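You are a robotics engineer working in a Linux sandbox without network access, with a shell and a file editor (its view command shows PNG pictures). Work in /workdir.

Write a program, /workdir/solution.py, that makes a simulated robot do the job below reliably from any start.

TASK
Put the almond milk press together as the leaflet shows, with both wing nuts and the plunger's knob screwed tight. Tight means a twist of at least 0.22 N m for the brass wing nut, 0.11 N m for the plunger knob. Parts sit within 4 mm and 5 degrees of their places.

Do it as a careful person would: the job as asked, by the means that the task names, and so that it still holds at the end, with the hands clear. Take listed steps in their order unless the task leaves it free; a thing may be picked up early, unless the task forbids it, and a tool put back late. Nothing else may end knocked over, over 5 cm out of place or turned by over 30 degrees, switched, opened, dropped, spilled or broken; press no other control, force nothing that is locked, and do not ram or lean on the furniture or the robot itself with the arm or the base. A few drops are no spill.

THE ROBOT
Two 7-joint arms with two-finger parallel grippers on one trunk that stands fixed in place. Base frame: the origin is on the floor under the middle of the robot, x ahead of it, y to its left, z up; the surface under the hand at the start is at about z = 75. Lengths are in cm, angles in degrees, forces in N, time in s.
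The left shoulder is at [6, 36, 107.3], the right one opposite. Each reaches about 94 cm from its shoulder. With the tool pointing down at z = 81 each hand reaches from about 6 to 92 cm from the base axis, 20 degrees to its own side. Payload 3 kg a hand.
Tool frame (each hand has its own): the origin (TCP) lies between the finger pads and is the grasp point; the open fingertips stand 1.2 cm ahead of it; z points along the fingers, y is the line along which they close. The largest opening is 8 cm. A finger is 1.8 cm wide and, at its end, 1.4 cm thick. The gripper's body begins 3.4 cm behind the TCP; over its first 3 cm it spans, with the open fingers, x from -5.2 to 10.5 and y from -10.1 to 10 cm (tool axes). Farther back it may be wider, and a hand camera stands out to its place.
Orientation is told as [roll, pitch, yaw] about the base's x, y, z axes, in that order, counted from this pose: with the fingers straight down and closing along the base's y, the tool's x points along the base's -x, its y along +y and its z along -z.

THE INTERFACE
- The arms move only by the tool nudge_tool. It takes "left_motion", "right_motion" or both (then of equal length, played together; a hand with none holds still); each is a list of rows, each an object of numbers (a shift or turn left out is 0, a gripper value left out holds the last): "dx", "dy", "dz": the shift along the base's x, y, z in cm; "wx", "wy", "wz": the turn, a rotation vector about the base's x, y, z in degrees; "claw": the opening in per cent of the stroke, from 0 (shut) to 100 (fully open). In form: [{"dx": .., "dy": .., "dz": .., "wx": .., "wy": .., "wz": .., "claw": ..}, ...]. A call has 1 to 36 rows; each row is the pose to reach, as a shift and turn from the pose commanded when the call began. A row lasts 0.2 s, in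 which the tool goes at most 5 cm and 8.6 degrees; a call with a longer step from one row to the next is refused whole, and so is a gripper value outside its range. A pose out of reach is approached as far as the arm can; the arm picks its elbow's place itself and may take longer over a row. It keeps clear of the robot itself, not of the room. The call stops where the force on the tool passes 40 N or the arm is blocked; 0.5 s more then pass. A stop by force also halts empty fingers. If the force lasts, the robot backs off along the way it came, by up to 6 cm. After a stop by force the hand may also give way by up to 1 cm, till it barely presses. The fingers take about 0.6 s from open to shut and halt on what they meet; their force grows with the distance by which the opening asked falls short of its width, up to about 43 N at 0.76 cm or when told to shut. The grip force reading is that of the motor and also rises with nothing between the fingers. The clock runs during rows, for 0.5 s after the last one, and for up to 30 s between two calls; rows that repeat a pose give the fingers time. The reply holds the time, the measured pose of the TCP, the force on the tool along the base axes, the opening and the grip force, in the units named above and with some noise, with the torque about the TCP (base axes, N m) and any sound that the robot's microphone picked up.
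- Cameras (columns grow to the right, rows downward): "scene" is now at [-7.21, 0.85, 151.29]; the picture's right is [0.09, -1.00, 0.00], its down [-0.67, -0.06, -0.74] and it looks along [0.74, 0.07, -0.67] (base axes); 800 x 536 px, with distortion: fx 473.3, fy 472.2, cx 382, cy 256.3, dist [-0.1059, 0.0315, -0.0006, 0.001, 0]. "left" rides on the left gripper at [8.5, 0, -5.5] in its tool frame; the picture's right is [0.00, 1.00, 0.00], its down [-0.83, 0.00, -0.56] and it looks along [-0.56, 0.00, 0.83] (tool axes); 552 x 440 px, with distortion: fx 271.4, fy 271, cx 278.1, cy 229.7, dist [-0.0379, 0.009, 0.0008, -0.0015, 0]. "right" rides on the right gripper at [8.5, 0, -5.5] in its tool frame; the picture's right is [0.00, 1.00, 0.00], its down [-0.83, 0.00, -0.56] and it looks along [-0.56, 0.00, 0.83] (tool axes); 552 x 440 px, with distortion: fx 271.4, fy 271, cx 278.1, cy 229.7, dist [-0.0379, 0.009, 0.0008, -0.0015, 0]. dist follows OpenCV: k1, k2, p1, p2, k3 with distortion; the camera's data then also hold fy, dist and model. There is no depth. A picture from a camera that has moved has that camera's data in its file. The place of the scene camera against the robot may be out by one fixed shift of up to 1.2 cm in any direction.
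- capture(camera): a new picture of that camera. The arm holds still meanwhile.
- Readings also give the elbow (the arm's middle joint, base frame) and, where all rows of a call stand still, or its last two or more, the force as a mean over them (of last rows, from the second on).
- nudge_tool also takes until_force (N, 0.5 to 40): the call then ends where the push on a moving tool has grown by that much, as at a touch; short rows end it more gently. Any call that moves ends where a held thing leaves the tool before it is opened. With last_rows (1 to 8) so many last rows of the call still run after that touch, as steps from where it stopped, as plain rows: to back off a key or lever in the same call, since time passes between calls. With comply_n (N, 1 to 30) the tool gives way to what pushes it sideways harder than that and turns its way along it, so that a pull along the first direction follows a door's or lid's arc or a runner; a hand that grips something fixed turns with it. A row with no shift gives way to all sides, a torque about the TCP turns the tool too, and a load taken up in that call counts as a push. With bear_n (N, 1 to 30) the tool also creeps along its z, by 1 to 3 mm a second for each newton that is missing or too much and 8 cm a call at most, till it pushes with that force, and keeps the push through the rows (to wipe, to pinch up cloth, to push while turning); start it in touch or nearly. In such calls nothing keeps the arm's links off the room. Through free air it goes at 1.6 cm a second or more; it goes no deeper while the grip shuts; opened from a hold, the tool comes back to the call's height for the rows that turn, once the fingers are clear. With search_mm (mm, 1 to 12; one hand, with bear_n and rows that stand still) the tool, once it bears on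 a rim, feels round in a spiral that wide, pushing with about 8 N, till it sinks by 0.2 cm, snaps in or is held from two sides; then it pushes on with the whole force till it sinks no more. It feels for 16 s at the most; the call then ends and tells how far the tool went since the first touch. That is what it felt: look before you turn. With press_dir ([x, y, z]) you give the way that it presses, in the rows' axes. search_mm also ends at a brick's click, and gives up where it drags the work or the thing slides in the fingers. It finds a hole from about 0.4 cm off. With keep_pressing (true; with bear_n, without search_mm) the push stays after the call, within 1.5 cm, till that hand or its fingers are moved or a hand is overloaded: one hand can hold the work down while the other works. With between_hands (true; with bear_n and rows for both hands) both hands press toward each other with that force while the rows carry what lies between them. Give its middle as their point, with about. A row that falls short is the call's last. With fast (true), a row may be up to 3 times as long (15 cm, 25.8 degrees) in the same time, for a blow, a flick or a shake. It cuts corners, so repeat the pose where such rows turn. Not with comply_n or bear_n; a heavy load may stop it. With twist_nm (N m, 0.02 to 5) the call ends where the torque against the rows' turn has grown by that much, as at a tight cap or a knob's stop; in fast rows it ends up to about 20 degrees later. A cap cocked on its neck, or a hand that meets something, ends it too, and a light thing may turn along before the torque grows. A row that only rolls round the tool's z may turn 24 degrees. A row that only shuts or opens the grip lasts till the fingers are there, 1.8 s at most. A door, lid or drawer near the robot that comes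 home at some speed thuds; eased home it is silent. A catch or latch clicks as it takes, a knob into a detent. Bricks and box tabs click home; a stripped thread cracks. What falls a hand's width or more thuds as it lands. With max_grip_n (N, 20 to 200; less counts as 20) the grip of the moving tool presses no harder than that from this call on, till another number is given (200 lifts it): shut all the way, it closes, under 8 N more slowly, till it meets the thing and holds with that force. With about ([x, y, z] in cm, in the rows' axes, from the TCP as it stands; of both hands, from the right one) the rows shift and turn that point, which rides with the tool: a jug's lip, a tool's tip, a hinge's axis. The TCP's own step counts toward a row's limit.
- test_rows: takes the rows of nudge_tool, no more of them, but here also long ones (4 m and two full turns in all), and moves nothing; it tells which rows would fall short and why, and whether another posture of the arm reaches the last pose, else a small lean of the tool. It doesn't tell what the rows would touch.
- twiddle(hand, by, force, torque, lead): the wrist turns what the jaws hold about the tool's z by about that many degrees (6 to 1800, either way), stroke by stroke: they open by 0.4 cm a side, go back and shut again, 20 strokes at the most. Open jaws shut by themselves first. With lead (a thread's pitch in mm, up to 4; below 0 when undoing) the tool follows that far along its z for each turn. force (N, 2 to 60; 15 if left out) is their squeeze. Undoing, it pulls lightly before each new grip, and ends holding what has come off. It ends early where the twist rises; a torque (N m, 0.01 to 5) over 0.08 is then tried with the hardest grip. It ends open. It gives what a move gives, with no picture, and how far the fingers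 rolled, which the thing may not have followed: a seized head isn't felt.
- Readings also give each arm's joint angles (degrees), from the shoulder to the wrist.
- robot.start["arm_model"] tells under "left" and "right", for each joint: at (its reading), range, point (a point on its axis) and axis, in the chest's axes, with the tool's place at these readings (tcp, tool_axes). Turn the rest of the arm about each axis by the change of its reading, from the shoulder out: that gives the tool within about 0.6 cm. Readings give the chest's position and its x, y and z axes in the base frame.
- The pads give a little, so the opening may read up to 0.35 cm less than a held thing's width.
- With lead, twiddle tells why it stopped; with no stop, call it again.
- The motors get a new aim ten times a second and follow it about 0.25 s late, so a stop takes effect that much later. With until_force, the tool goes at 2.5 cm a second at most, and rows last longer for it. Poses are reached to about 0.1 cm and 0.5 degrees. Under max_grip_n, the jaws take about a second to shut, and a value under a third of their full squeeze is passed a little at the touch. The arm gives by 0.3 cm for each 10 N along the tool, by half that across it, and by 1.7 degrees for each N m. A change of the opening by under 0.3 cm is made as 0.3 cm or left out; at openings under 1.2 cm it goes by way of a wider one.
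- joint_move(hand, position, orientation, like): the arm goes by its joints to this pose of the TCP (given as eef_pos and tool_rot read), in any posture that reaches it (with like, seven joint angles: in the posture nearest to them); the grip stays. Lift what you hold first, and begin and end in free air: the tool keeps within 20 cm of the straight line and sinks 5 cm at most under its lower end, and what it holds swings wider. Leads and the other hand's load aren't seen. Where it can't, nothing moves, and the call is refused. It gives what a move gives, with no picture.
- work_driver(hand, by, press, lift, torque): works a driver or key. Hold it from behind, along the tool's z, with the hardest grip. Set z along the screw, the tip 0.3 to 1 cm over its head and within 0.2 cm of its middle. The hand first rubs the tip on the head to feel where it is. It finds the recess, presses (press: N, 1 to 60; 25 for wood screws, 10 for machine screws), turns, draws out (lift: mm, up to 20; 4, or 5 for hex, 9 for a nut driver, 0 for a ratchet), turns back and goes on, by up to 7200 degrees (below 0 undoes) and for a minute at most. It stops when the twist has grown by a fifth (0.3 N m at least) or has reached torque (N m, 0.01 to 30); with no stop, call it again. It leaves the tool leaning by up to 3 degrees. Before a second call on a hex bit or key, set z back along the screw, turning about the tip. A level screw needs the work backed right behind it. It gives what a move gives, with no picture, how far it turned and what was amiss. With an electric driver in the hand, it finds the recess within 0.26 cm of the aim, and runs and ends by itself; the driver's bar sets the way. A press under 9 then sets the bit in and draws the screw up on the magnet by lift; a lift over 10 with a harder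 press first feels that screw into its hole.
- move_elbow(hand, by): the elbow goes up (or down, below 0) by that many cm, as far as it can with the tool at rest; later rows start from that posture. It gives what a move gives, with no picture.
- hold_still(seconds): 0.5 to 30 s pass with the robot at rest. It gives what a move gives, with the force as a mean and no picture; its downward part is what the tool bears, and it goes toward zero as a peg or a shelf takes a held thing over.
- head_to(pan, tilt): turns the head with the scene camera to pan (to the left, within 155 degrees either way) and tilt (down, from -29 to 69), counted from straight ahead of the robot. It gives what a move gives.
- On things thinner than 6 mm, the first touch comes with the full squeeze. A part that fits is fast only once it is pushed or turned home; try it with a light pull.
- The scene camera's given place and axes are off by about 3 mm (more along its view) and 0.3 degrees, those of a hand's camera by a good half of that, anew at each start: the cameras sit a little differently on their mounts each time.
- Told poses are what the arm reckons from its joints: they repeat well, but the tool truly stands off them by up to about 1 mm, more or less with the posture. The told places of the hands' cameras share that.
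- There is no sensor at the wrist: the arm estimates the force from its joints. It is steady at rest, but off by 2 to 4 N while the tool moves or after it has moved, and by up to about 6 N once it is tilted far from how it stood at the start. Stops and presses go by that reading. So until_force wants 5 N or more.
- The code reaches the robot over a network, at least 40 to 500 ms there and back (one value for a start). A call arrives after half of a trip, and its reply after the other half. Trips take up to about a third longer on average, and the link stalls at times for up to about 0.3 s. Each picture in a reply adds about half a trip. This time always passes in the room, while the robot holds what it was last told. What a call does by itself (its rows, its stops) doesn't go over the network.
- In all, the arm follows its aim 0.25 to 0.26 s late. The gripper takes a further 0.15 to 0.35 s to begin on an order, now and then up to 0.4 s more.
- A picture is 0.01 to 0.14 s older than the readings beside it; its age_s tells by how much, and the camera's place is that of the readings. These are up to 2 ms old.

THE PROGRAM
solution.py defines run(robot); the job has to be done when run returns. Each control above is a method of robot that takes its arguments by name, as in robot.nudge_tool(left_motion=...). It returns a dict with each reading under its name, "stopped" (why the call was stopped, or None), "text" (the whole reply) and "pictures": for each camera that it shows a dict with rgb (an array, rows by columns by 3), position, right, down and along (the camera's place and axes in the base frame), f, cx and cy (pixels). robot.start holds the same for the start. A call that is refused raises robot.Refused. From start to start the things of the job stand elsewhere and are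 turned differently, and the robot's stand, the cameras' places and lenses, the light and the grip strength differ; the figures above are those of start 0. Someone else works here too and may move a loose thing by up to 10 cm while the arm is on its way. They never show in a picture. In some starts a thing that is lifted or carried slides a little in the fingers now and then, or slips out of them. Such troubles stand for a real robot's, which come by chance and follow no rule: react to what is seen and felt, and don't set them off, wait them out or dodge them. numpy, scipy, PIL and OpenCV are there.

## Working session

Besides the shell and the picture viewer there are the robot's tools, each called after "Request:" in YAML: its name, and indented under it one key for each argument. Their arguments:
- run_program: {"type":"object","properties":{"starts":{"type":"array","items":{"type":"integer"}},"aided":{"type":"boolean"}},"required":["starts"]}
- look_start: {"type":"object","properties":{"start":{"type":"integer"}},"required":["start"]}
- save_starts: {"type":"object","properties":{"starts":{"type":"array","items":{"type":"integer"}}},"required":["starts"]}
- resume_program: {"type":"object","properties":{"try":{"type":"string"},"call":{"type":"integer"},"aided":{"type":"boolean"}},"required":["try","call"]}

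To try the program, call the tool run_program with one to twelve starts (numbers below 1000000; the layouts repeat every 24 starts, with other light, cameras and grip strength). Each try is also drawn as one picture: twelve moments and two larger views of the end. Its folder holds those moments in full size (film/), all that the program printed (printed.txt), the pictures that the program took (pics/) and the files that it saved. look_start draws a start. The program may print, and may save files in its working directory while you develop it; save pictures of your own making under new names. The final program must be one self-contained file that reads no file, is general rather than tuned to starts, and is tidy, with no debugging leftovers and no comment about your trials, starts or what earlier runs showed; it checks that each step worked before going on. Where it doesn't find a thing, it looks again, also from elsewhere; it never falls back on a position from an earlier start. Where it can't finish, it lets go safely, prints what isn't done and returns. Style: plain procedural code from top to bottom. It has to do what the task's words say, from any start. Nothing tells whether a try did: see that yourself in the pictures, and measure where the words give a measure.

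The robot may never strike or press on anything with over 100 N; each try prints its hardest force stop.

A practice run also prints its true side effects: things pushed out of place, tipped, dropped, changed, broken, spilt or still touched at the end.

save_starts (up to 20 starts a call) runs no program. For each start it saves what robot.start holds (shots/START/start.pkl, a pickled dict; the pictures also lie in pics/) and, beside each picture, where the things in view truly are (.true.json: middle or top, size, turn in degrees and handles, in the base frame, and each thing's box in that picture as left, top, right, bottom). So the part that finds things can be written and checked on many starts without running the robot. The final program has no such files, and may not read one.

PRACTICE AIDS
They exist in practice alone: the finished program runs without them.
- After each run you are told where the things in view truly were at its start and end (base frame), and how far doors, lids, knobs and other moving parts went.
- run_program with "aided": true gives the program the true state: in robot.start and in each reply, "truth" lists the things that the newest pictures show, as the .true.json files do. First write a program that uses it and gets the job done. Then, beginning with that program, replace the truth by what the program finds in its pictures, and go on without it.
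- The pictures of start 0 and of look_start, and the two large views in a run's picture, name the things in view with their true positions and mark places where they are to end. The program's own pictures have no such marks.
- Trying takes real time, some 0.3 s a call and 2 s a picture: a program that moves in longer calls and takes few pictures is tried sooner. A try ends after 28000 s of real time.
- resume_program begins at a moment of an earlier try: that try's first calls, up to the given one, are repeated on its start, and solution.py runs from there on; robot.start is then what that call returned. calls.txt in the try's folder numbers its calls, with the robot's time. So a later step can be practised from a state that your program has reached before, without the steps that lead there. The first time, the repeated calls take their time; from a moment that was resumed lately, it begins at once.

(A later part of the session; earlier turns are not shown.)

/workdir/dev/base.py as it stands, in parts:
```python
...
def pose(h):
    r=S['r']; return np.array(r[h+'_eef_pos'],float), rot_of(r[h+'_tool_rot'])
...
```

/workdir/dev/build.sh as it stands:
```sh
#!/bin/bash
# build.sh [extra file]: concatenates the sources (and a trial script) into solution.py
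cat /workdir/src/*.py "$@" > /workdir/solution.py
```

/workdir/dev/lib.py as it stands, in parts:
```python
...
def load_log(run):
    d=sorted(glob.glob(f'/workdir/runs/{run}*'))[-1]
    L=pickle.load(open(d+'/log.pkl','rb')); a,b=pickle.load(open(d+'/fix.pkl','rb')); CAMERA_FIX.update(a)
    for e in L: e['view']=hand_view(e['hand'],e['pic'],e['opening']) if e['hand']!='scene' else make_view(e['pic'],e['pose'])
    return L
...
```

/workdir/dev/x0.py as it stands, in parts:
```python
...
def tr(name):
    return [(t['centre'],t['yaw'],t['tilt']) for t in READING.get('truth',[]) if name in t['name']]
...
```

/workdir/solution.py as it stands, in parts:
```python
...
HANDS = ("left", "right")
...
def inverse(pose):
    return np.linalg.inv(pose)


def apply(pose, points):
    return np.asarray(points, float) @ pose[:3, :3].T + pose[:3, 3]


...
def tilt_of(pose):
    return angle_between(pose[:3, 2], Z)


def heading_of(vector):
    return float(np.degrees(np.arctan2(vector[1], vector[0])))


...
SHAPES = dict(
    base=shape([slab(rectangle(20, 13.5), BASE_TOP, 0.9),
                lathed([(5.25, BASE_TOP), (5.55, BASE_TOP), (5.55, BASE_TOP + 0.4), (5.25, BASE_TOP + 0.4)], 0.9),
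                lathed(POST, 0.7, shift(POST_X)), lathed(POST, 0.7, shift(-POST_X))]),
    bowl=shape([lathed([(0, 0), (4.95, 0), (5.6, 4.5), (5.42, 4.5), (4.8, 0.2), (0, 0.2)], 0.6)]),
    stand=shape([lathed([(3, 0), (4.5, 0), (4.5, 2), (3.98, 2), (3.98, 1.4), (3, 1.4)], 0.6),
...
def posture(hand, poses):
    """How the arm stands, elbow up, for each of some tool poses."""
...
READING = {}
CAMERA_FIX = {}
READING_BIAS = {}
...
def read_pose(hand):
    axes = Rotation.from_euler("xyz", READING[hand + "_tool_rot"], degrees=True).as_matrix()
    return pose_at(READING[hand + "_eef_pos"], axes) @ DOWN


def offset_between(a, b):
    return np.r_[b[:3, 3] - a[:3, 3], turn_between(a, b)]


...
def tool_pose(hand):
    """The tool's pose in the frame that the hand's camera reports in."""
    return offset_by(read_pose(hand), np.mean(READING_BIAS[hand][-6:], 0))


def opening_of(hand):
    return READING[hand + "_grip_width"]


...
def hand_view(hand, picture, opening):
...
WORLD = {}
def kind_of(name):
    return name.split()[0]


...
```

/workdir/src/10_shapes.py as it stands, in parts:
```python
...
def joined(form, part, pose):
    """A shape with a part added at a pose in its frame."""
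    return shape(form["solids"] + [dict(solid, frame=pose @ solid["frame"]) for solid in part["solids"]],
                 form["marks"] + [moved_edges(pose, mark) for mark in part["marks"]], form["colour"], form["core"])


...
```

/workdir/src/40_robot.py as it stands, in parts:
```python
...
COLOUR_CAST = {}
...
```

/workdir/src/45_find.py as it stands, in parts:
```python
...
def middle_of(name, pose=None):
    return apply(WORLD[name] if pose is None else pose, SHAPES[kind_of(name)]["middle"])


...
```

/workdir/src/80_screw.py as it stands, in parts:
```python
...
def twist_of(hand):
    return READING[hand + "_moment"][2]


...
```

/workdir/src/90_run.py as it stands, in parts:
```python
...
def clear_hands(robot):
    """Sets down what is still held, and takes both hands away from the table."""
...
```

```bash
cd /workdir && cat > dev/trace.py <<'E'


# ================================================================ practice tracing (not part of the final program)
import pickle, time, traceback
np.set_printoptions(suppress=True, precision=2, linewidth=200)
TR = dict(calls=0, truth=[], looks=[], states=[], depth=0, out=[])
TRUE = {'press base':'press','milk bowl':'bowl','white sieve stand':'stand','sieve disc':'disc','perforated cylinder':'cylinder','plunger':'plunger','walnut crossbar':'crossbar','black spacer sleeve':'sleeve','plunger knob':'knob','brass wing nut':'nut'}
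def say(*a):
    line='%4d %6.1f %s'%(TR['calls'], READING.get('time_s',0), ' '*TR['depth'])+' '.join(str(x) for x in a)
    with open('trace.txt','a') as f: f.write(line+'\n')
def err(name):
    if name not in WORLD: return ''
    k=kind_of(name); c=apply(WORLD[name],SHAPES['base' if k=='press' else k]['middle'])
    ts=[t for t in TR['truth'] if TRUE.get(t['name'])==k]
    s='%s@%s t%.0f'%(name,c.round(1),tilt_of(WORLD[name]))
    if ts:
        t=min(ts,key=lambda t:np.linalg.norm(c-t['centre'])); s+=' e%s T%d'%((c-t['centre']).round(2),t['tilt'])
    return s
_command=command
def command(robot,name,**a):
    r=_command(robot,name,**a); TR['calls']+=1
    h='left' if 'left_motion' in a else 'right'
    sounds=[l for l in r['text'].split('\n') if any(w in l for w in ('sound','heard','thud','crack','click'))]
    if (r['stopped'] and ('until_force' not in a or 'grown' not in r['stopped'])) or sounds or 'search_mm' in a:
        say('  !',h,{k:v for k,v in a.items() if 'motion' not in k},(r['stopped'] or '')[:150],sounds,'F',r[h+'_ft_force'],'z',r[h+'_eef_pos'][2])
    return r
def look(robot,hand):
    r=robot.capture(camera=hand); TR['calls']+=1; picture=r['pictures'][hand]
    view=hand_view(hand,picture,opening_of(hand)); READING_BIAS[hand].append(offset_between(read_pose(hand),view['tool']))
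    TR['truth']=r.get('truth') or []
    TR['looks'].append(dict(call=TR['calls'],hand=hand,pic={k:v for k,v in picture.items() if k!='rgb'},opening=opening_of(hand),truth=TR['truth'],world=dict(WORLD),built=dict(BUILT),load=dict(LOAD),tag=traceback.extract_stack(limit=2)[0].name))
    return view
def traced(name,show):
    f=globals()[name]
    def g(*a,**k):
        TR['depth']+=1
        try: r=f(*a,**k)
        finally: TR['depth']-=1
        s=show(r,*a,**k)
        if s is not None: say(name,s)
        return r
    globals()[name]=g
def tool_text(h,T): 
    p=posture(h,T[None]); return '%s %s slant %.0f span %.0f swing %.0f bend %.0f roll %.0f'%(h,T[:3,3].round(1),180-tilt_of(T),p['span'][0],p['swing'][0],p['bend'][0],p['roll'][0])
def keep(r,*a,**k): TR['score']=r[1]
_best_of=best_of
def best_of(results):
    r=_best_of(results); TR['score']=r[1]; return r
traced('judged_fit',keep); traced('fit_at_rest',keep)
sc=lambda: 's%.2f'%TR.get('score',0)
traced('find',lambda r,n,v,area,fallen=False: '%s s%.2f %s t%s'%(n,r[1],middle_of(n,r[0]).round(1),round(tilt_of(r[0]))) if r[0] is not None else n+' none')
traced('locate',lambda r,n,v: '%s %s %s'%(r,sc(),err(n)))
traced('locate_press',lambda r,v: '%s %s %s yaw %.1f'%(r,sc(),err('press'),heading_of(WORLD['press'][:3,0])))
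traced('measure_load',lambda r,v: '%s %s w%.2f %s grip %s'%(r,sc(),opening_of(LOAD['hand']),err(LOAD['name']),np.r_[apply(LOAD['grip'],SHAPES[kind_of(LOAD['name'])]['middle']),LOAD['grip'][:3,2]].round(2)))
traced('notice_changes',lambda r,*a: r or None)
traced('best_pick',lambda r,n,g,near: '%s cost %.1f %s goals %d'%(n,r[0],tool_text(r[1],r[2]) if r[1] else '-',len(r[3])))
traced('best_goal',lambda r,g: 'final %s %s'%(r[0]['final'],tool_text(LOAD['hand'],r[1])) if r[0] else 'none')
traced('route',lambda r,h,*a: 'spare %.1f'%r[0] if r[0]<0 else None)
traced('cross_over',lambda r,robot,h,goal,*a: 'FAILED at %s for %s'%(tool_text(h,tool_pose(h)),tool_text(h,goal)) if r is None else None)
traced('move_exactly',lambda r,robot,h,T: None if r else 'FAILED %s'%offset_between(tool_pose(h),T))
traced('feel_down',lambda r,robot,h,d,*a: 'of %.2f short %.2f F%s %s'%(d,r,READING[h+'_ft_force'],'stop' if READING['stopped'] else '') if READING['stopped'] or d>5 else None)
traced('check_seated',lambda r,robot,h,n,seat: '%s %s %s off %s'%(r,sc(),err(n),(inverse(WORLD['press']@seat)@WORLD[n])[:3,3].round(2)))
traced('measure_on_press',lambda r,robot,h,n,seat: '%s %s %s z %.2f'%(r,sc(),err(n),WORLD[n][2,3]))
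traced('roll',lambda r,robot,h,angle,*a,**k: '%.0f %s Mz %.2f g %.1f w %.2f Fz %.1f z %.2f'%(angle,'STOP' if r else '',twist_of(h),READING[h+'_gripper_force'],opening_of(h),READING[h+'_ft_force'][2],tool_pose(h)[2,3]) if angle<0 else None)
for n in ('take','hover','insert','set_aside','search','pull_nut_tight','screw_on','draw_nearer'):
    traced(n,lambda r,*a,n=n: ('-> %s'%(r if n!='take' else r is not None)) if n not in('take','hover') or not r else None)
_build_in=build_in
def dump(): pickle.dump(dict(looks=TR['looks'],states=TR['states'],fix=CAMERA_FIX,cast=COLOUR_CAST),open('trace.pkl','wb'))
def checkpoint(tag): TR['states'].append(dict(tag=tag,call=TR['calls'],world=dict(WORLD),built=dict(BUILT),bias={h:list(READING_BIAS[h][-6:]) for h in HANDS})); dump()
def build_in(robot,name):
    say('=====',name); checkpoint(name); _build_in(robot,name)
_screw_on=screw_on
def screw_on(robot,name,seat):
    checkpoint('screw '+name); return _screw_on(robot,name,seat)
_run=run
def run(robot):
    try:
        if 'RESUME' not in globals(): return _run(robot)
        s,fix,cast=pickle.loads(RESUME); READING.update(robot.start); CAMERA_FIX.update(fix); COLOUR_CAST.update(cast); READING_BIAS.update(s['bias']); WORLD.update(s['world']); BUILT.update(s['built']); TR['calls']=s['call']
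        SHAPES['press']=SHAPES['base']
        for n,p in BUILT.items(): SHAPES['press']=joined(SHAPES['press'],SHAPES[kind_of(n)],p)
        if 'trial' in globals(): return trial(robot)
        for name in PARTS:
            if name not in BUILT: build_in(robot,name)
        clear_hands(robot)
    except Exception:
        say(traceback.format_exc()); raise
    finally: dump()
E
cat > dev/mk.sh <<'E'
#!/bin/bash
# mk.sh RUN TAG [files]: builds a trial that resumes at RUN's checkpoint TAG; prints the call number
run=$1; tag=$2; shift; shift
/workdir/dev/build.sh /workdir/dev/trace.py "$@"
python3 - "$run" "$tag" <<'P'
import glob,pickle,sys
d=sorted(glob.glob('/workdir/runs/'+sys.argv[1]))[-1]; T=pickle.load(open(d+'/trace.pkl','rb'))
s=[s for s in T['states'] if s['tag']==sys.argv[2]][0]
open('/workdir/solution.py','a').write('RESUME='+repr(pickle.dumps((s,T['fix'],T['cast'])))+'\n'); print(d,'call',s['call'])
P
E
dev/build.sh dev/trace.py && python3 -c "exec(open('solution.py').read())"
```

```text
(no output)
```

Request:
run_program:
  starts: [2,14,17,6]
  aided: true

```text
start 2: the program ran to its end; ended at 690 s after 268 calls; force stops 0; side effects: none; picture: runs/017_start2/film.png
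truly, at the start (base frame, cm): press base middle [69.2, 0.7, 84.0], turned -90.0 degrees; milk bowl middle [75.6, 22.7, 78.2], turned -90.0 degrees; white sieve stand middle [61.0, 22.3, 77.0], turned 0.0 degrees; sieve disc middle [58.3, -16.3, 76.8], turned -88.0 degrees; perforated cylinder middle [76.9, -16.2, 79.7], turned -73.0 degrees; plunger middle [87.3, -33.8, 83.8], turned 12.0 degrees; walnut crossbar middle [68.8, 40.5, 76.8], turned 0.0 degrees; black spacer sleeve middle [71.8, 33.0, 82.4], turned -90.0 degrees; black spacer sleeve middle [68.3, -30.0, 82.4], turned -90.0 degrees; plunger knob middle [52.1, -30.4, 76.8], turned -94.0 degrees; brass wing nut middle [76.8, 33.6, 76.8], turned -54.0 degrees; brass wing nut middle [60.4, -48.0, 75.8], turned 100.0 degrees; drying board middle [68.8, -29.5, 76.5], turned -90.0 degrees; drying board middle [68.8, 29.5, 76.5], turned -90.0 degrees
truly, at the end (base frame, cm): press base middle [69.2, 0.7, 84.0], turned -90.0 degrees; milk bowl middle [69.2, 0.7, 79.4], turned -164.0 degrees; white sieve stand middle [69.0, 0.7, 78.6], turned -127.0 degrees; perforated cylinder middle [69.1, 0.8, 82.7], turned -69.0 degrees; plunger middle [69.1, 0.9, 87.4], turned 179.0 degrees; walnut crossbar middle [68.8, 40.5, 76.8], turned 0.0 degrees; black spacer sleeve middle [71.8, 33.0, 82.4], turned -90.0 degrees; black spacer sleeve middle [68.3, -30.0, 82.4], turned -90.0 degrees; plunger knob middle [52.1, -30.4, 76.8], turned -94.0 degrees; brass wing nut middle [76.8, 33.6, 76.8], turned -54.0 degrees; brass wing nut middle [60.4, -48.0, 75.8], turned 100.0 degrees
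Stopped: found no way to take the plunger. Not done: plunger, sleeve 1, sleeve 2, crossbar, nut 1, nut 2, knob.

start 14: the program ran to its end; ended at 718 s after 346 calls; force stops 0; side effects: none; picture: runs/017_start14/film.png
truly, at the start (base frame, cm): press base middle [65.5, -5.6, 84.0], turned -99.0 degrees; milk bowl middle [76.0, 15.1, 78.2], turned -4.0 degrees; white sieve stand middle [60.2, 12.7, 77.0], turned -14.0 degrees; sieve disc middle [50.5, -25.7, 76.8], turned 174.0 degrees; perforated cylinder middle [67.0, -23.2, 79.7], turned 81.0 degrees; plunger middle [82.2, -38.7, 83.9], turned -57.0 degrees; walnut crossbar middle [69.6, 43.1, 76.3], turned -19.0 degrees; black spacer sleeve middle [66.8, 28.0, 82.4], turned -90.0 degrees; black spacer sleeve middle [63.5, -36.5, 82.4], turned -81.0 degrees; plunger knob middle [53.3, -44.7, 77.8], turned 124.0 degrees; brass wing nut middle [48.5, -1.6, 75.8], turned 73.0 degrees; brass wing nut middle [68.4, -50.8, 75.8], turned -8.0 degrees; drying board middle [63.8, 24.5, 76.5], turned -90.0 degrees; drying board middle [63.9, -35.9, 76.5], turned -81.0 degrees; lid middle [93.5, 22.5, 84.9], turned -75.0 degrees; carob jar middle [93.5, 22.5, 80.1], turned -75.0 degrees
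truly, at the end (base frame, cm): press base middle [67.8, 7.7, 84.6], turned -89.0 degrees; milk bowl middle [67.8, 8.2, 80.1], turned -26.0 degrees; white sieve stand middle [67.6, 8.3, 79.2], turned -73.0 degrees; sieve disc middle [67.6, 8.3, 80.2], turned -109.0 degrees; perforated cylinder middle [67.6, 8.8, 84.3], turned 60.0 degrees; plunger middle [67.7, 7.8, 88.2], turned 61.0 degrees; walnut crossbar middle [67.8, 7.3, 91.4], turned 91.0 degrees; black spacer sleeve middle [67.7, 15.5, 84.8], turned -19.0 degrees; black spacer sleeve middle [67.9, -0.1, 83.6], turned -85.0 degrees; plunger knob middle [53.3, -44.7, 77.8], turned 124.0 degrees; brass wing nut middle [54.2, 13.4, 76.7], turned 93.0 degrees; brass wing nut middle [68.4, -50.8, 75.8], turned -8.0 degrees; drying board middle [63.8, -35.9, 76.5], turned -81.0 degrees
Stopped: the press is lost. Not done: nut 1, nut 2, knob.

start 17: the program ran to its end; ended at 1453 s after 496 calls; force stops 0; side effects: none; picture: runs/017_start17/film.png
truly, at the start (base frame, cm): press base middle [65.6, -4.4, 84.0], turned -98.0 degrees; milk bowl middle [69.8, 17.6, 78.2], turned -92.0 degrees; white sieve stand middle [49.4, 6.2, 76.0], turned -38.0 degrees; sieve disc middle [58.7, -43.6, 76.8], turned -174.0 degrees; perforated cylinder middle [77.3, -25.4, 79.7], turned -43.0 degrees; plunger middle [73.0, -53.7, 83.8], turned 124.0 degrees; walnut crossbar middle [63.6, 35.6, 76.8], turned -2.0 degrees; black spacer sleeve middle [66.3, 28.0, 82.4], turned -92.0 degrees; black spacer sleeve middle [64.8, -36.2, 82.4], turned -89.0 degrees; plunger knob middle [48.7, -15.2, 76.8], turned 4.0 degrees; brass wing nut middle [72.1, 27.6, 76.8], turned 42.0 degrees; brass wing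 nut middle [66.9, -31.6, 76.8], turned 111.0 degrees; drying board middle [63.2, 24.6, 76.5], turned -92.0 degrees; lid middle [93.5, 22.5, 84.9], turned -75.0 degrees; drying board middle [65.3, -35.7, 76.5], turned -89.0 degrees; carob jar middle [93.5, 22.5, 80.1], turned -75.0 degrees
truly, at the end (base frame, cm): press base middle [65.6, -4.0, 84.0], turned -98.0 degrees; milk bowl middle [65.7, -4.2, 79.4], turned 167.0 degrees; white sieve stand middle [65.6, -4.0, 78.6], turned -68.0 degrees; perforated cylinder middle [65.6, -4.0, 82.7], turned 22.0 degrees; plunger middle [65.6, -4.0, 87.4], turned 157.0 degrees; walnut crossbar middle [65.6, -4.0, 90.8], turned -98.0 degrees; black spacer sleeve middle [66.8, 3.7, 83.6], turned 106.0 degrees; black spacer sleeve middle [64.6, -11.7, 83.6], turned 54.0 degrees; plunger knob middle [48.7, -15.2, 76.8], turned 4.0 degrees; brass wing nut middle [54.5, 15.5, 77.0], turned -104.0 degrees; brass wing nut middle [64.5, -11.8, 92.6], turned 118.0 degrees; drying board middle [65.3, -35.7, 76.5], turned -89.0 degrees
Stopped: the nut 2 could not be put down. Not done: nut 2, knob.

start 6: the program ran to its end; ended at 597 s after 274 calls; force stops 0; side effects: none; picture: runs/017_start6/film.png
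truly, at the start (base frame, cm): press base middle [70.0, 0.0, 84.0], turned -90.0 degrees; milk bowl middle [75.6, 22.7, 78.2], turned -90.0 degrees; white sieve stand middle [55.4, 4.1, 76.0], turned 122.0 degrees; sieve disc middle [56.1, -39.3, 76.8], turned 148.0 degrees; perforated cylinder middle [82.2, -10.7, 78.7], turned -5.0 degrees; plunger middle [79.4, -34.0, 84.4], turned -44.0 degrees; walnut crossbar middle [68.8, 40.5, 76.8], turned 0.0 degrees; black spacer sleeve middle [71.8, 33.0, 82.4], turned -90.0 degrees; black spacer sleeve middle [68.3, -30.0, 82.4], turned -90.0 degrees; plunger knob middle [68.5, -39.7, 77.8], turned 23.0 degrees; brass wing nut middle [52.8, 38.8, 75.7], turned -58.0 degrees; brass wing nut middle [51.3, -22.9, 75.8], turned -74.0 degrees; drying board middle [68.8, 29.5, 76.5], turned -90.0 degrees; drying board middle [68.8, -29.5, 76.5], turned -90.0 degrees; lid middle [98.5, 27.5, 84.9], turned -75.0 degrees; press leaflet middle [99.1, -0.5, 88.3], turned -89.0 degrees
truly, at the end (base frame, cm): press base middle [70.8, -1.8, 84.0], turned -100.0 degrees; milk bowl middle [71.0, -1.8, 79.4], turned -123.0 degrees; white sieve stand middle [71.0, -1.6, 78.6], turned 50.0 degrees; perforated cylinder middle [71.0, -1.6, 82.7], turned 16.0 degrees; plunger middle [70.9, -1.7, 87.4], turned -31.0 degrees; walnut crossbar middle [70.9, -1.8, 90.8], turned -100.0 degrees; black spacer sleeve middle [72.2, 5.9, 83.6], turned -175.0 degrees; black spacer sleeve middle [69.5, -9.5, 83.6], turned -101.0 degrees; plunger knob middle [68.5, -39.7, 77.8], turned 23.0 degrees; brass wing nut middle [52.8, 38.8, 75.7], turned -58.0 degrees; brass wing nut middle [60.8, 21.8, 77.0], turned -177.0 degrees
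Stopped: the nut 1 could not be put down. Not done: nut 1, nut 2, knob.
```

```bash
cd /workdir/runs; grep -v " find " 017_start2/trace.txt | cut -c1-190 | head -75
```

```text
  12   15.2 draw_nearer -> None
  12   15.2 ===== bowl
  12   15.2  best_pick bowl cost 0.7 left [75.8 17.2 80.2] slant 8 span 65 swing 9 bend 52 roll 25 goals 1
  18   59.2  locate True s0.69 bowl@[75.6 22.5 78.2] t0 e[-0.04 -0.18  0.04] T0
  18   59.2  best_pick bowl cost 0.2 left [76.1 17.1 80.1] slant 8 span 65 swing 10 bend 53 roll 28 goals 1
  25   70.9  measure_load True s0.35 w0.38 bowl@[75.5 22.3 82.2] t1 e[-0.15 -0.17  0.1 ] T1 grip [ 0.11  4.95  2.66 -0.    0.16 -0.99]
  25   70.9 best_goal final True left [64.1 -0.8 81.1] slant 9 span 58 swing 13 bend 33 roll -31
  26   73.3     ! left {} stopped in row 3 (left hand): the held thing left the tool; the commanded pose is now the measured one [] F [-1.0, -1.6, -1.0] z 93.93
  26   73.3  cross_over FAILED at left [76.1 17.1 93.9] slant 8 span 65 swing 9 bend 65 roll 26 for left [64.1 -0.8 82.1] slant 9 span 58 swing 12 bend 34 roll -32
  26   73.3 hover -> False
  32   82.1 search -> None
  32   82.1  best_pick bowl cost 0.7 left [75.6 17.4 80.2] slant 7 span 64 swing 9 bend 51 roll 22 goals 1
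  36   90.1  locate True s0.69 bowl@[75.7 22.8 78.3] t0 e[-0.05 -0.18  0.06] T0
  36   90.1  best_pick bowl cost 0.1 left [75.5 17.4 80.2] slant 8 span 64 swing 10 bend 51 roll 22 goals 1
  43  101.4  measure_load True s0.29 w0.38 bowl@[75.6 22.6 82.2] t1 e[-0.02 -0.16  0.13] T1 grip [ 0.09  4.96  2.65 -0.02  0.16 -0.99]
  43  101.4 best_goal final True left [64.  -0.8 81.1] slant 9 span 58 swing 12 bend 32 roll -32
  45  107.1  measure_load True s0.43 w0.38 bowl@[69.2  0.8 99.4] t1 e[-0.01 -0.08  0.06] T1 grip [ 0.12  4.97  2.82 -0.03  0.17 -0.98]
  45  107.1  locate_press True s0.77 press@[69.2  0.6 83.9] t0 e[-0.03 -0.09 -0.06] T0 yaw 89.9
  48  112.9  measure_load True s0.45 w0.38 bowl@[69.2  0.6 80.4] t1 e[ 0.   -0.05  0.02] T1 grip [ 0.13  5.    2.82 -0.02  0.19 -0.98]
  48  112.9  locate_press True s0.46 press@[69.2  0.6 83.9] t0 e[ 0.03 -0.11 -0.06] T0 yaw 90.1
  52  120.0     ! left {'until_force': 6} stopped in row 5 (left hand): the force on the tool changed by as much as was asked; the commanded pose now lies on the row's line, as far along as 
  52  120.0  feel_down of 1.28 short 0.58 F[1.3, 1.5, -0.5] stop
  53  137.7    ! left {'bear_n': 10, 'search_mm': 2, 'press_dir': [0, 0, -1]}  [] F [-4.9, 0.6, 6.7] z 81.38
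  54  139.3     ! left {'until_force': 6} stopped in row 2 (left hand): the force on the tool changed by as much as was asked; the commanded pose now lies on the row's line, as far along as 
  54  139.3  feel_down of 0.44 short 0.44 F[-2.0, -1.0, 0.1] stop
  54  139.3 insert -> True
  57  142.8  locate_press True s0.45 press@[69.3  0.6 83.9] t0 e[ 0.07 -0.09 -0.06] T0 yaw 90.1
  57  142.8 check_seated True s0.55 bowl@[69.4  0.6 79.3] t1 e[ 0.08 -0.07 -0.06] T0 off [ 0.01 -0.15  0.01]
  57  142.8 ===== stand
  57  142.8  best_pick stand cost 1.8 left [61.  22.1 77.5] slant 0 span 49 swing 0 bend 25 roll 14 goals 1
  61  151.7  locate True s0.76 stand@[61.  22.2 77. ] t0 e[ 0.01 -0.13 -0.03] T0
  61  151.7  best_pick stand cost 1.2 left [61.  22.2 77.5] slant 0 span 49 swing 0 bend 25 roll 14 goals 1
  68  163.1  measure_load True s0.57 w0.73 stand@[61.  22.2 80.9] t0 e[ 0.01 -0.14 -0.09] T0 grip [-0.07  0.    0.57 -0.    0.   -1.  ]
  68  163.1 best_goal final True left [69.3  0.7 79. ] slant 0 span 64 swing -0 bend 46 roll -91
  71  170.7  measure_load True s0.54 w0.73 stand@[69.3  0.6 98. ] t0 e[ 0.04 -0.13 -0.05] T0 grip [-0.07  0.02  0.57 -0.    0.01 -1.  ]
  71  170.7  locate_press True s0.51 press@[69.2  0.6 83.9] t0 e[-0.03 -0.07 -0.06] T0 yaw 90.0
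  74  176.4  measure_load True s0.56 w0.73 stand@[69.2  0.7 83.1] t0 e[-0.01 -0.11 -0.01] T0 grip [-0.06  0.02  0.57 -0.    0.01 -1.  ]
  74  176.4  locate_press True s0.45 press@[69.2  0.6 83.9] t0 e[ 0.02 -0.08 -0.06] T0 yaw 89.8
  78  185.7     ! left {'until_force': 6} stopped in row 17 (left hand): the force on the tool changed by as much as was asked; the commanded pose now lies on the row's line, as far along as
  78  185.7  feel_down of 4.87 short 0.37 F[2.1, 1.4, 1.2] stop
  78  185.7 insert -> True
  81  188.9  locate_press True s0.32 press@[69.2  0.6 83.9] t0 e[ 0.03 -0.09 -0.06] T0 yaw 89.5
  81  188.9 check_seated True s0.59 stand@[69.1  0.5 78.5] t1 e[ 0.04 -0.15 -0.12] T0 off [-0.07  0.1   0.  ]
  81  188.9 ===== disc
  81  188.9  best_pick disc cost 0.8 left [ 58.2 -16.4  77.6] slant 1 span 66 swing 2 bend 49 roll 46 goals 1
  85  199.2  locate True s0.75 disc@[ 58.2 -16.4  76.8] t0 e[-0.06 -0.1  -0.  ] T0
  85  199.2  best_pick disc cost 0.2 left [ 58.2 -16.4  77.6] slant 0 span 66 swing 0 bend 48 roll 43 goals 1
  92  211.4  measure_load True s0.72 w1.29 disc@[ 58.2 -16.3  80.8] t0 e[-0.06 -0.05  0.04] T0 grip [-0.05  0.01  0.79 -0.    0.   -1.  ]
  92  211.4 best_goal final True left [69.2  0.6 80.3] slant 0 span 64 swing -0 bend 47 roll -107
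  95  219.1  measure_load True s0.70 w1.29 disc@[69.2  0.5 97.8] t1 e[ 0.08 -0.07 -0.03] T0 grip [-0.05 -0.01  0.79 -0.   -0.   -1.  ]
  95  219.1  locate_press True s0.51 press@[69.2  0.7 83.9] t0 e[-0.01 -0.05 -0.06] T0 yaw 90.1
  98  224.4  measure_load True s0.75 w1.29 disc@[69.1  0.6 81.1] t0 e[ 0.08 -0.02  0.04] T0 grip [-0.02 -0.    0.79  0.   -0.   -1.  ]
  98  224.4  locate_press True s0.33 press@[69.2  0.6 83.9] t0 e[ 0.02 -0.08 -0.06] T0 yaw 90.3
 102  231.6     ! left {'until_force': 6} stopped in row 7 (left hand): the force on the tool changed by as much as was asked; the commanded pose now lies on the row's line, as far along as 
 102  231.6  feel_down of 1.92 short 0.41 F[0.4, 1.7, 1.4] stop
 102  231.6 insert -> True
 105  235.0  locate_press True s0.28 press@[69.2  0.6 83.9] t0 e[-0.01 -0.08 -0.06] T0 yaw 89.9
 105  235.0 check_seated True s0.62 disc@[69.1  0.5 79.5] t1 e[ 0.02 -0.02 -0.1 ] T0 off [-0.09 -0.02  0.  ]
 105  235.0 ===== cylinder
 105  235.0  best_pick cylinder cost 0.9 right [ 73.3 -15.1  83. ] slant 0 span 62 swing 0 bend 47 roll -55 goals 1
 112  254.5  locate True s0.66 cylinder@[ 76.9 -16.2  79.7] t0 e[ 0.03 -0.02 -0.03] T0
 112  254.5  best_pick cylinder cost 0.3 right [ 73.4 -14.8  83. ] slant 0 span 62 swing -0 bend 48 roll -51 goals 1
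 119  266.2  measure_load True s0.64 w0.38 cylinder@[ 76.9 -16.3  83.7] t1 e[-0.01  0.01 -0.02] T1 grip [ 0.07 -3.67  3.28 -0.   -0.   -1.  ]
 119  266.2 best_goal final True right [65.5  1.5 85.9] slant 0 span 62 swing -0 bend 49 roll -45
 121  270.3  measure_load True s0.65 w0.38 cylinder@[ 69.1   0.6 100.7] t0 e[-0.   -0.08  0.05] T0 grip [ 0.06 -3.68  3.28  0.    0.   -1.  ]
 121  270.3  locate_press True s0.68 press@[69.2  0.7 83.9] t0 e[ 0.03  0.02 -0.06] T0 yaw 90.5
 124  275.5  measure_load True s0.70 w0.38 cylinder@[69.1  0.6 84. ] t0 e[ 0.01 -0.02  0.03] T0 grip [ 0.06 -3.66  3.28  0.   -0.   -1.  ]
 124  275.5  locate_press True s0.53 press@[69.3  0.7 83.9] t0 e[ 0.05  0.03 -0.06] T0 yaw 90.0
 128  282.6     ! right {'until_force': 6} stopped in row 6 (right hand): the force on the tool changed by as much as was asked; the commanded pose now lies on the row's line, as far along a
 128  282.6  feel_down of 1.67 short 0.44 F[-0.5, 1.3, 0.6] stop
 128  282.6 insert -> True
 131  286.0  locate_press True s0.54 press@[69.2  0.8 83.9] t0 e[ 0.02  0.06 -0.06] T0 yaw 90.1
 131  286.0 check_seated True s0.67 cylinder@[69.2  0.8 82.6] t1 e[ 0.03  0.06 -0.11] T0 off [ 0.03 -0.12  0.01]
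 131  286.0 ===== plunger
 131  286.0  best_pick plunger cost 3.0 right [ 88.2 -33.8  90. ] slant 27 span 65 swing 16 bend 28 roll -25 goals 1
```

```bash
cd /workdir/runs && cat > ../dev/tr.sh <<'E'
#!/bin/bash
# tr.sh run from-call to-call
awk -v a=${2:-0} -v b=${3:-99999} '$1>=a && $1<=b' /workdir/runs/$1/trace.txt | grep -v "changed by as much as was asked" | sed 's/; the commanded pose[^[]*//; s/  */ /g; s/\[ /[/g; s/ \]/]/g' | cut -c1-${4:-170}
E
chmod +x ../dev/tr.sh; ../dev/tr.sh 017_start2 131 | head -48
```

```text
 131 286.0 locate_press True s0.54 press@[69.2 0.8 83.9] t0 e[0.02 0.06 -0.06] T0 yaw 90.1
 131 286.0 check_seated True s0.67 cylinder@[69.2 0.8 82.6] t1 e[0.03 0.06 -0.11] T0 off [0.03 -0.12 0.01]
 131 286.0 ===== plunger
 131 286.0 best_pick plunger cost 3.0 right [88.2 -33.8 90.] slant 27 span 65 swing 16 bend 28 roll -25 goals 1
 135 294.2 locate True s0.63 plunger@[87.4 -33.8 83.8] t9 e[0.11 -0.03 0.04] T10
 135 294.2 best_pick plunger cost 2.4 right [88.2 -33.9 90.] slant 28 span 65 swing 15 bend 27 roll -23 goals 1
 142 305.7 measure_load True s0.59 w0.94 plunger@[87.8 -33.8 87.8] t11 e[0.36 0.11 0.02] T10 grip [3.18 0. 5.2 -0.62 -0. -0.78]
 142 305.7 best_goal final True right [69.4 0. 93.3] slant 39 span 63 swing 46 bend 60 roll -109
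 144 311.8 measure_load True s0.62 w0.94 plunger@[69.2 0.8 106.] t1 e[-0.11 0.43 0.15] T1 grip [3.1 0.01 5.27 -0.63 -0. -0.77]
 144 311.8 locate_press False s0.00 press@[69.2 0.8 83.9] t0 e[0.02 0.06 -0.06] T0 yaw 90.1
 150 324.3 find press s0.37 [69.2 0.9 83.9] t0
 150 324.3 search -> None
 150 324.3 hover -> False
 150 324.3 best_goal final True right [68.9 -0. 93.3] slant 39 span 58 swing 59 bend 33 roll -95
 152 337.2 measure_load True s0.57 w0.94 plunger@[69.2 0.8 110.] t0 e[0.18 0.44 0.07] T2 grip [3.07 0.01 5.29 -0.63 -0. -0.77]
 152 337.2 locate_press False s0.01 press@[69.2 0.9 83.9] t0 e[-0.04 0.19 -0.06] T0 yaw 89.5
 158 348.4 find press s0.43 [69.1 0.8 83.9] t0
 158 348.4 search -> None
 158 348.4 hover -> False
 158 348.4 best_goal final True right [69. -0.2 93.3] slant 39 span 58 swing 58 bend 35 roll -96
 160 361.0 measure_load True s0.60 w0.94 plunger@[69.1 0.7 109.9] t0 e[0.12 0.37 0.11] T3 grip [3.07 0.01 5.28 -0.63 0. -0.78]
 160 361.0 locate_press False s0.02 press@[69.1 0.8 83.9] t0 e[-0.05 0.05 -0.06] T0 yaw 90.8
 166 372.6 find press s0.42 [69.1 0.7 83.9] t0
 166 372.6 search -> None
 166 372.6 hover -> False
 166 372.6 best_goal final True right [68.9 -0.2 93.3] slant 39 span 58 swing 58 bend 35 roll -96
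 168 384.2 measure_load True s0.60 w0.94 plunger@[69.1 0.7 109.9] t0 e[0.15 0.38 0.15] T2 grip [3.07 0. 5.29 -0.63 0. -0.78]
 168 384.2 locate_press False s0.02 press@[69.1 0.7 83.9] t0 e[-0.09 0.02 -0.06] T0 yaw 91.0
 174 396.0 find press s0.43 [69.2 0.7 83.9] t0
 174 396.0 search -> None
 174 396.0 hover -> False
 174 396.0 best_goal final True right [69.5 -0.2 93.3] slant 39 span 64 swing 45 bend 63 roll -111
 174 396.0 best_goal final False right [60.9 20.4 90.7] slant 39 span 63 swing 53 bend 37 roll -90
 177 418.7 feel_down of 3.20 short 0.69 F[0.1, 1.9, -0.1] stop
 179 422.1 set_aside -> None
 179 422.1 best_pick plunger cost 1.6 left [60.8 21.4 90.9] slant 0 span 48 swing -0 bend 41 roll -150 goals 1
 187 442.9 locate True s0.54 plunger@[60.8 21.2 84.6] t1 e[0.07 0.02 0.22] T0
 187 442.9 best_pick plunger cost 1.0 left [60.8 21.3 90.9] slant 1 span 48 swing -1 bend 41 roll -150 goals 1
 194 456.2 measure_load True s0.67 w1.01 plunger@[60.7 21.2 88.6] t0 e[0.03 -0.09 0.2] T0 grip [-0.06 -0.01 6.21 -0. 0. -1.]
 194 456.2 best_goal final True left [69.2 0.8 93.5] slant 0 span 64 swing 0 bend 59 roll -32
 196 462.4 measure_load True s0.65 w1.01 plunger@[69.3 0.7 105.4] t0 e[-0.03 -0.08 0.2] T0 grip [-0.05 -0.01 6.21 -0. 0. -1.]
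 196 462.4 locate_press True s0.63 press@[69.1 0.6 83.9] t0 e[-0.09 -0.09 -0.06] T0 yaw 89.9
 199 467.0 measure_load True s0.56 w1.01 plunger@[69.2 0.6 95.3] t0 e[0. -0.11 0.2] T0 grip [-0.1 -0.01 6.21 -0.01 0. -1.]
 199 467.0 locate_press True s0.58 press@[69.2 0.6 83.9] t0 e[-0.05 -0.08 -0.06] T0 yaw 90.1
 203 476.5 feel_down of 8.27 short 0.64 F[0.9, -0.2, 0.2] stop
 204 494.2 ! left {'bear_n': 10, 'search_mm': 2, 'press_dir': [0, 0, -1]} [] F [1.8, -0.7, 5.7] z 93.82
 205 495.9 feel_down of 0.61 short 0.60 F[1.2, -1.7, 0.0] stop
 206 513.6 ! left {'bear_n': 10, 'search_mm': 2, 'press_dir': [0, 0, -1]} [] F [2.0, 1.2, 4.9] z 93.77
```

```bash
cd /workdir && ls && wc -l src/*.py dev/*
```

```text
dev
pics
runs
shots
solution.py
src
start0
    71 src/00_head.py
   184 src/10_shapes.py
   172 src/20_fit.py
    80 src/30_arm.py
   151 src/40_robot.py
   196 src/45_find.py
   252 src/50_plan.py
   170 src/60_track.py
   278 src/70_job.py
   118 src/80_screw.py
    45 src/90_run.py
    35 dev/base.py
     3 dev/build.sh
    24 dev/geo.py
    49 dev/lib.py
    10 dev/mk.sh
    15 dev/ortho.py
    11 dev/t1.py
    39 dev/t2.py
    17 dev/t3.py
    37 dev/t4.py
    25 dev/t5.py
    19 dev/t6.py
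     8 dev/t7.py
    18 dev/t8.py
     3 dev/tr.sh
    88 dev/trace.py
    14 dev/truth.py
    54 dev/x0.py
    69 dev/x1.py
    51 dev/x2.py
    11 dev/x3.py
  2317 total
```

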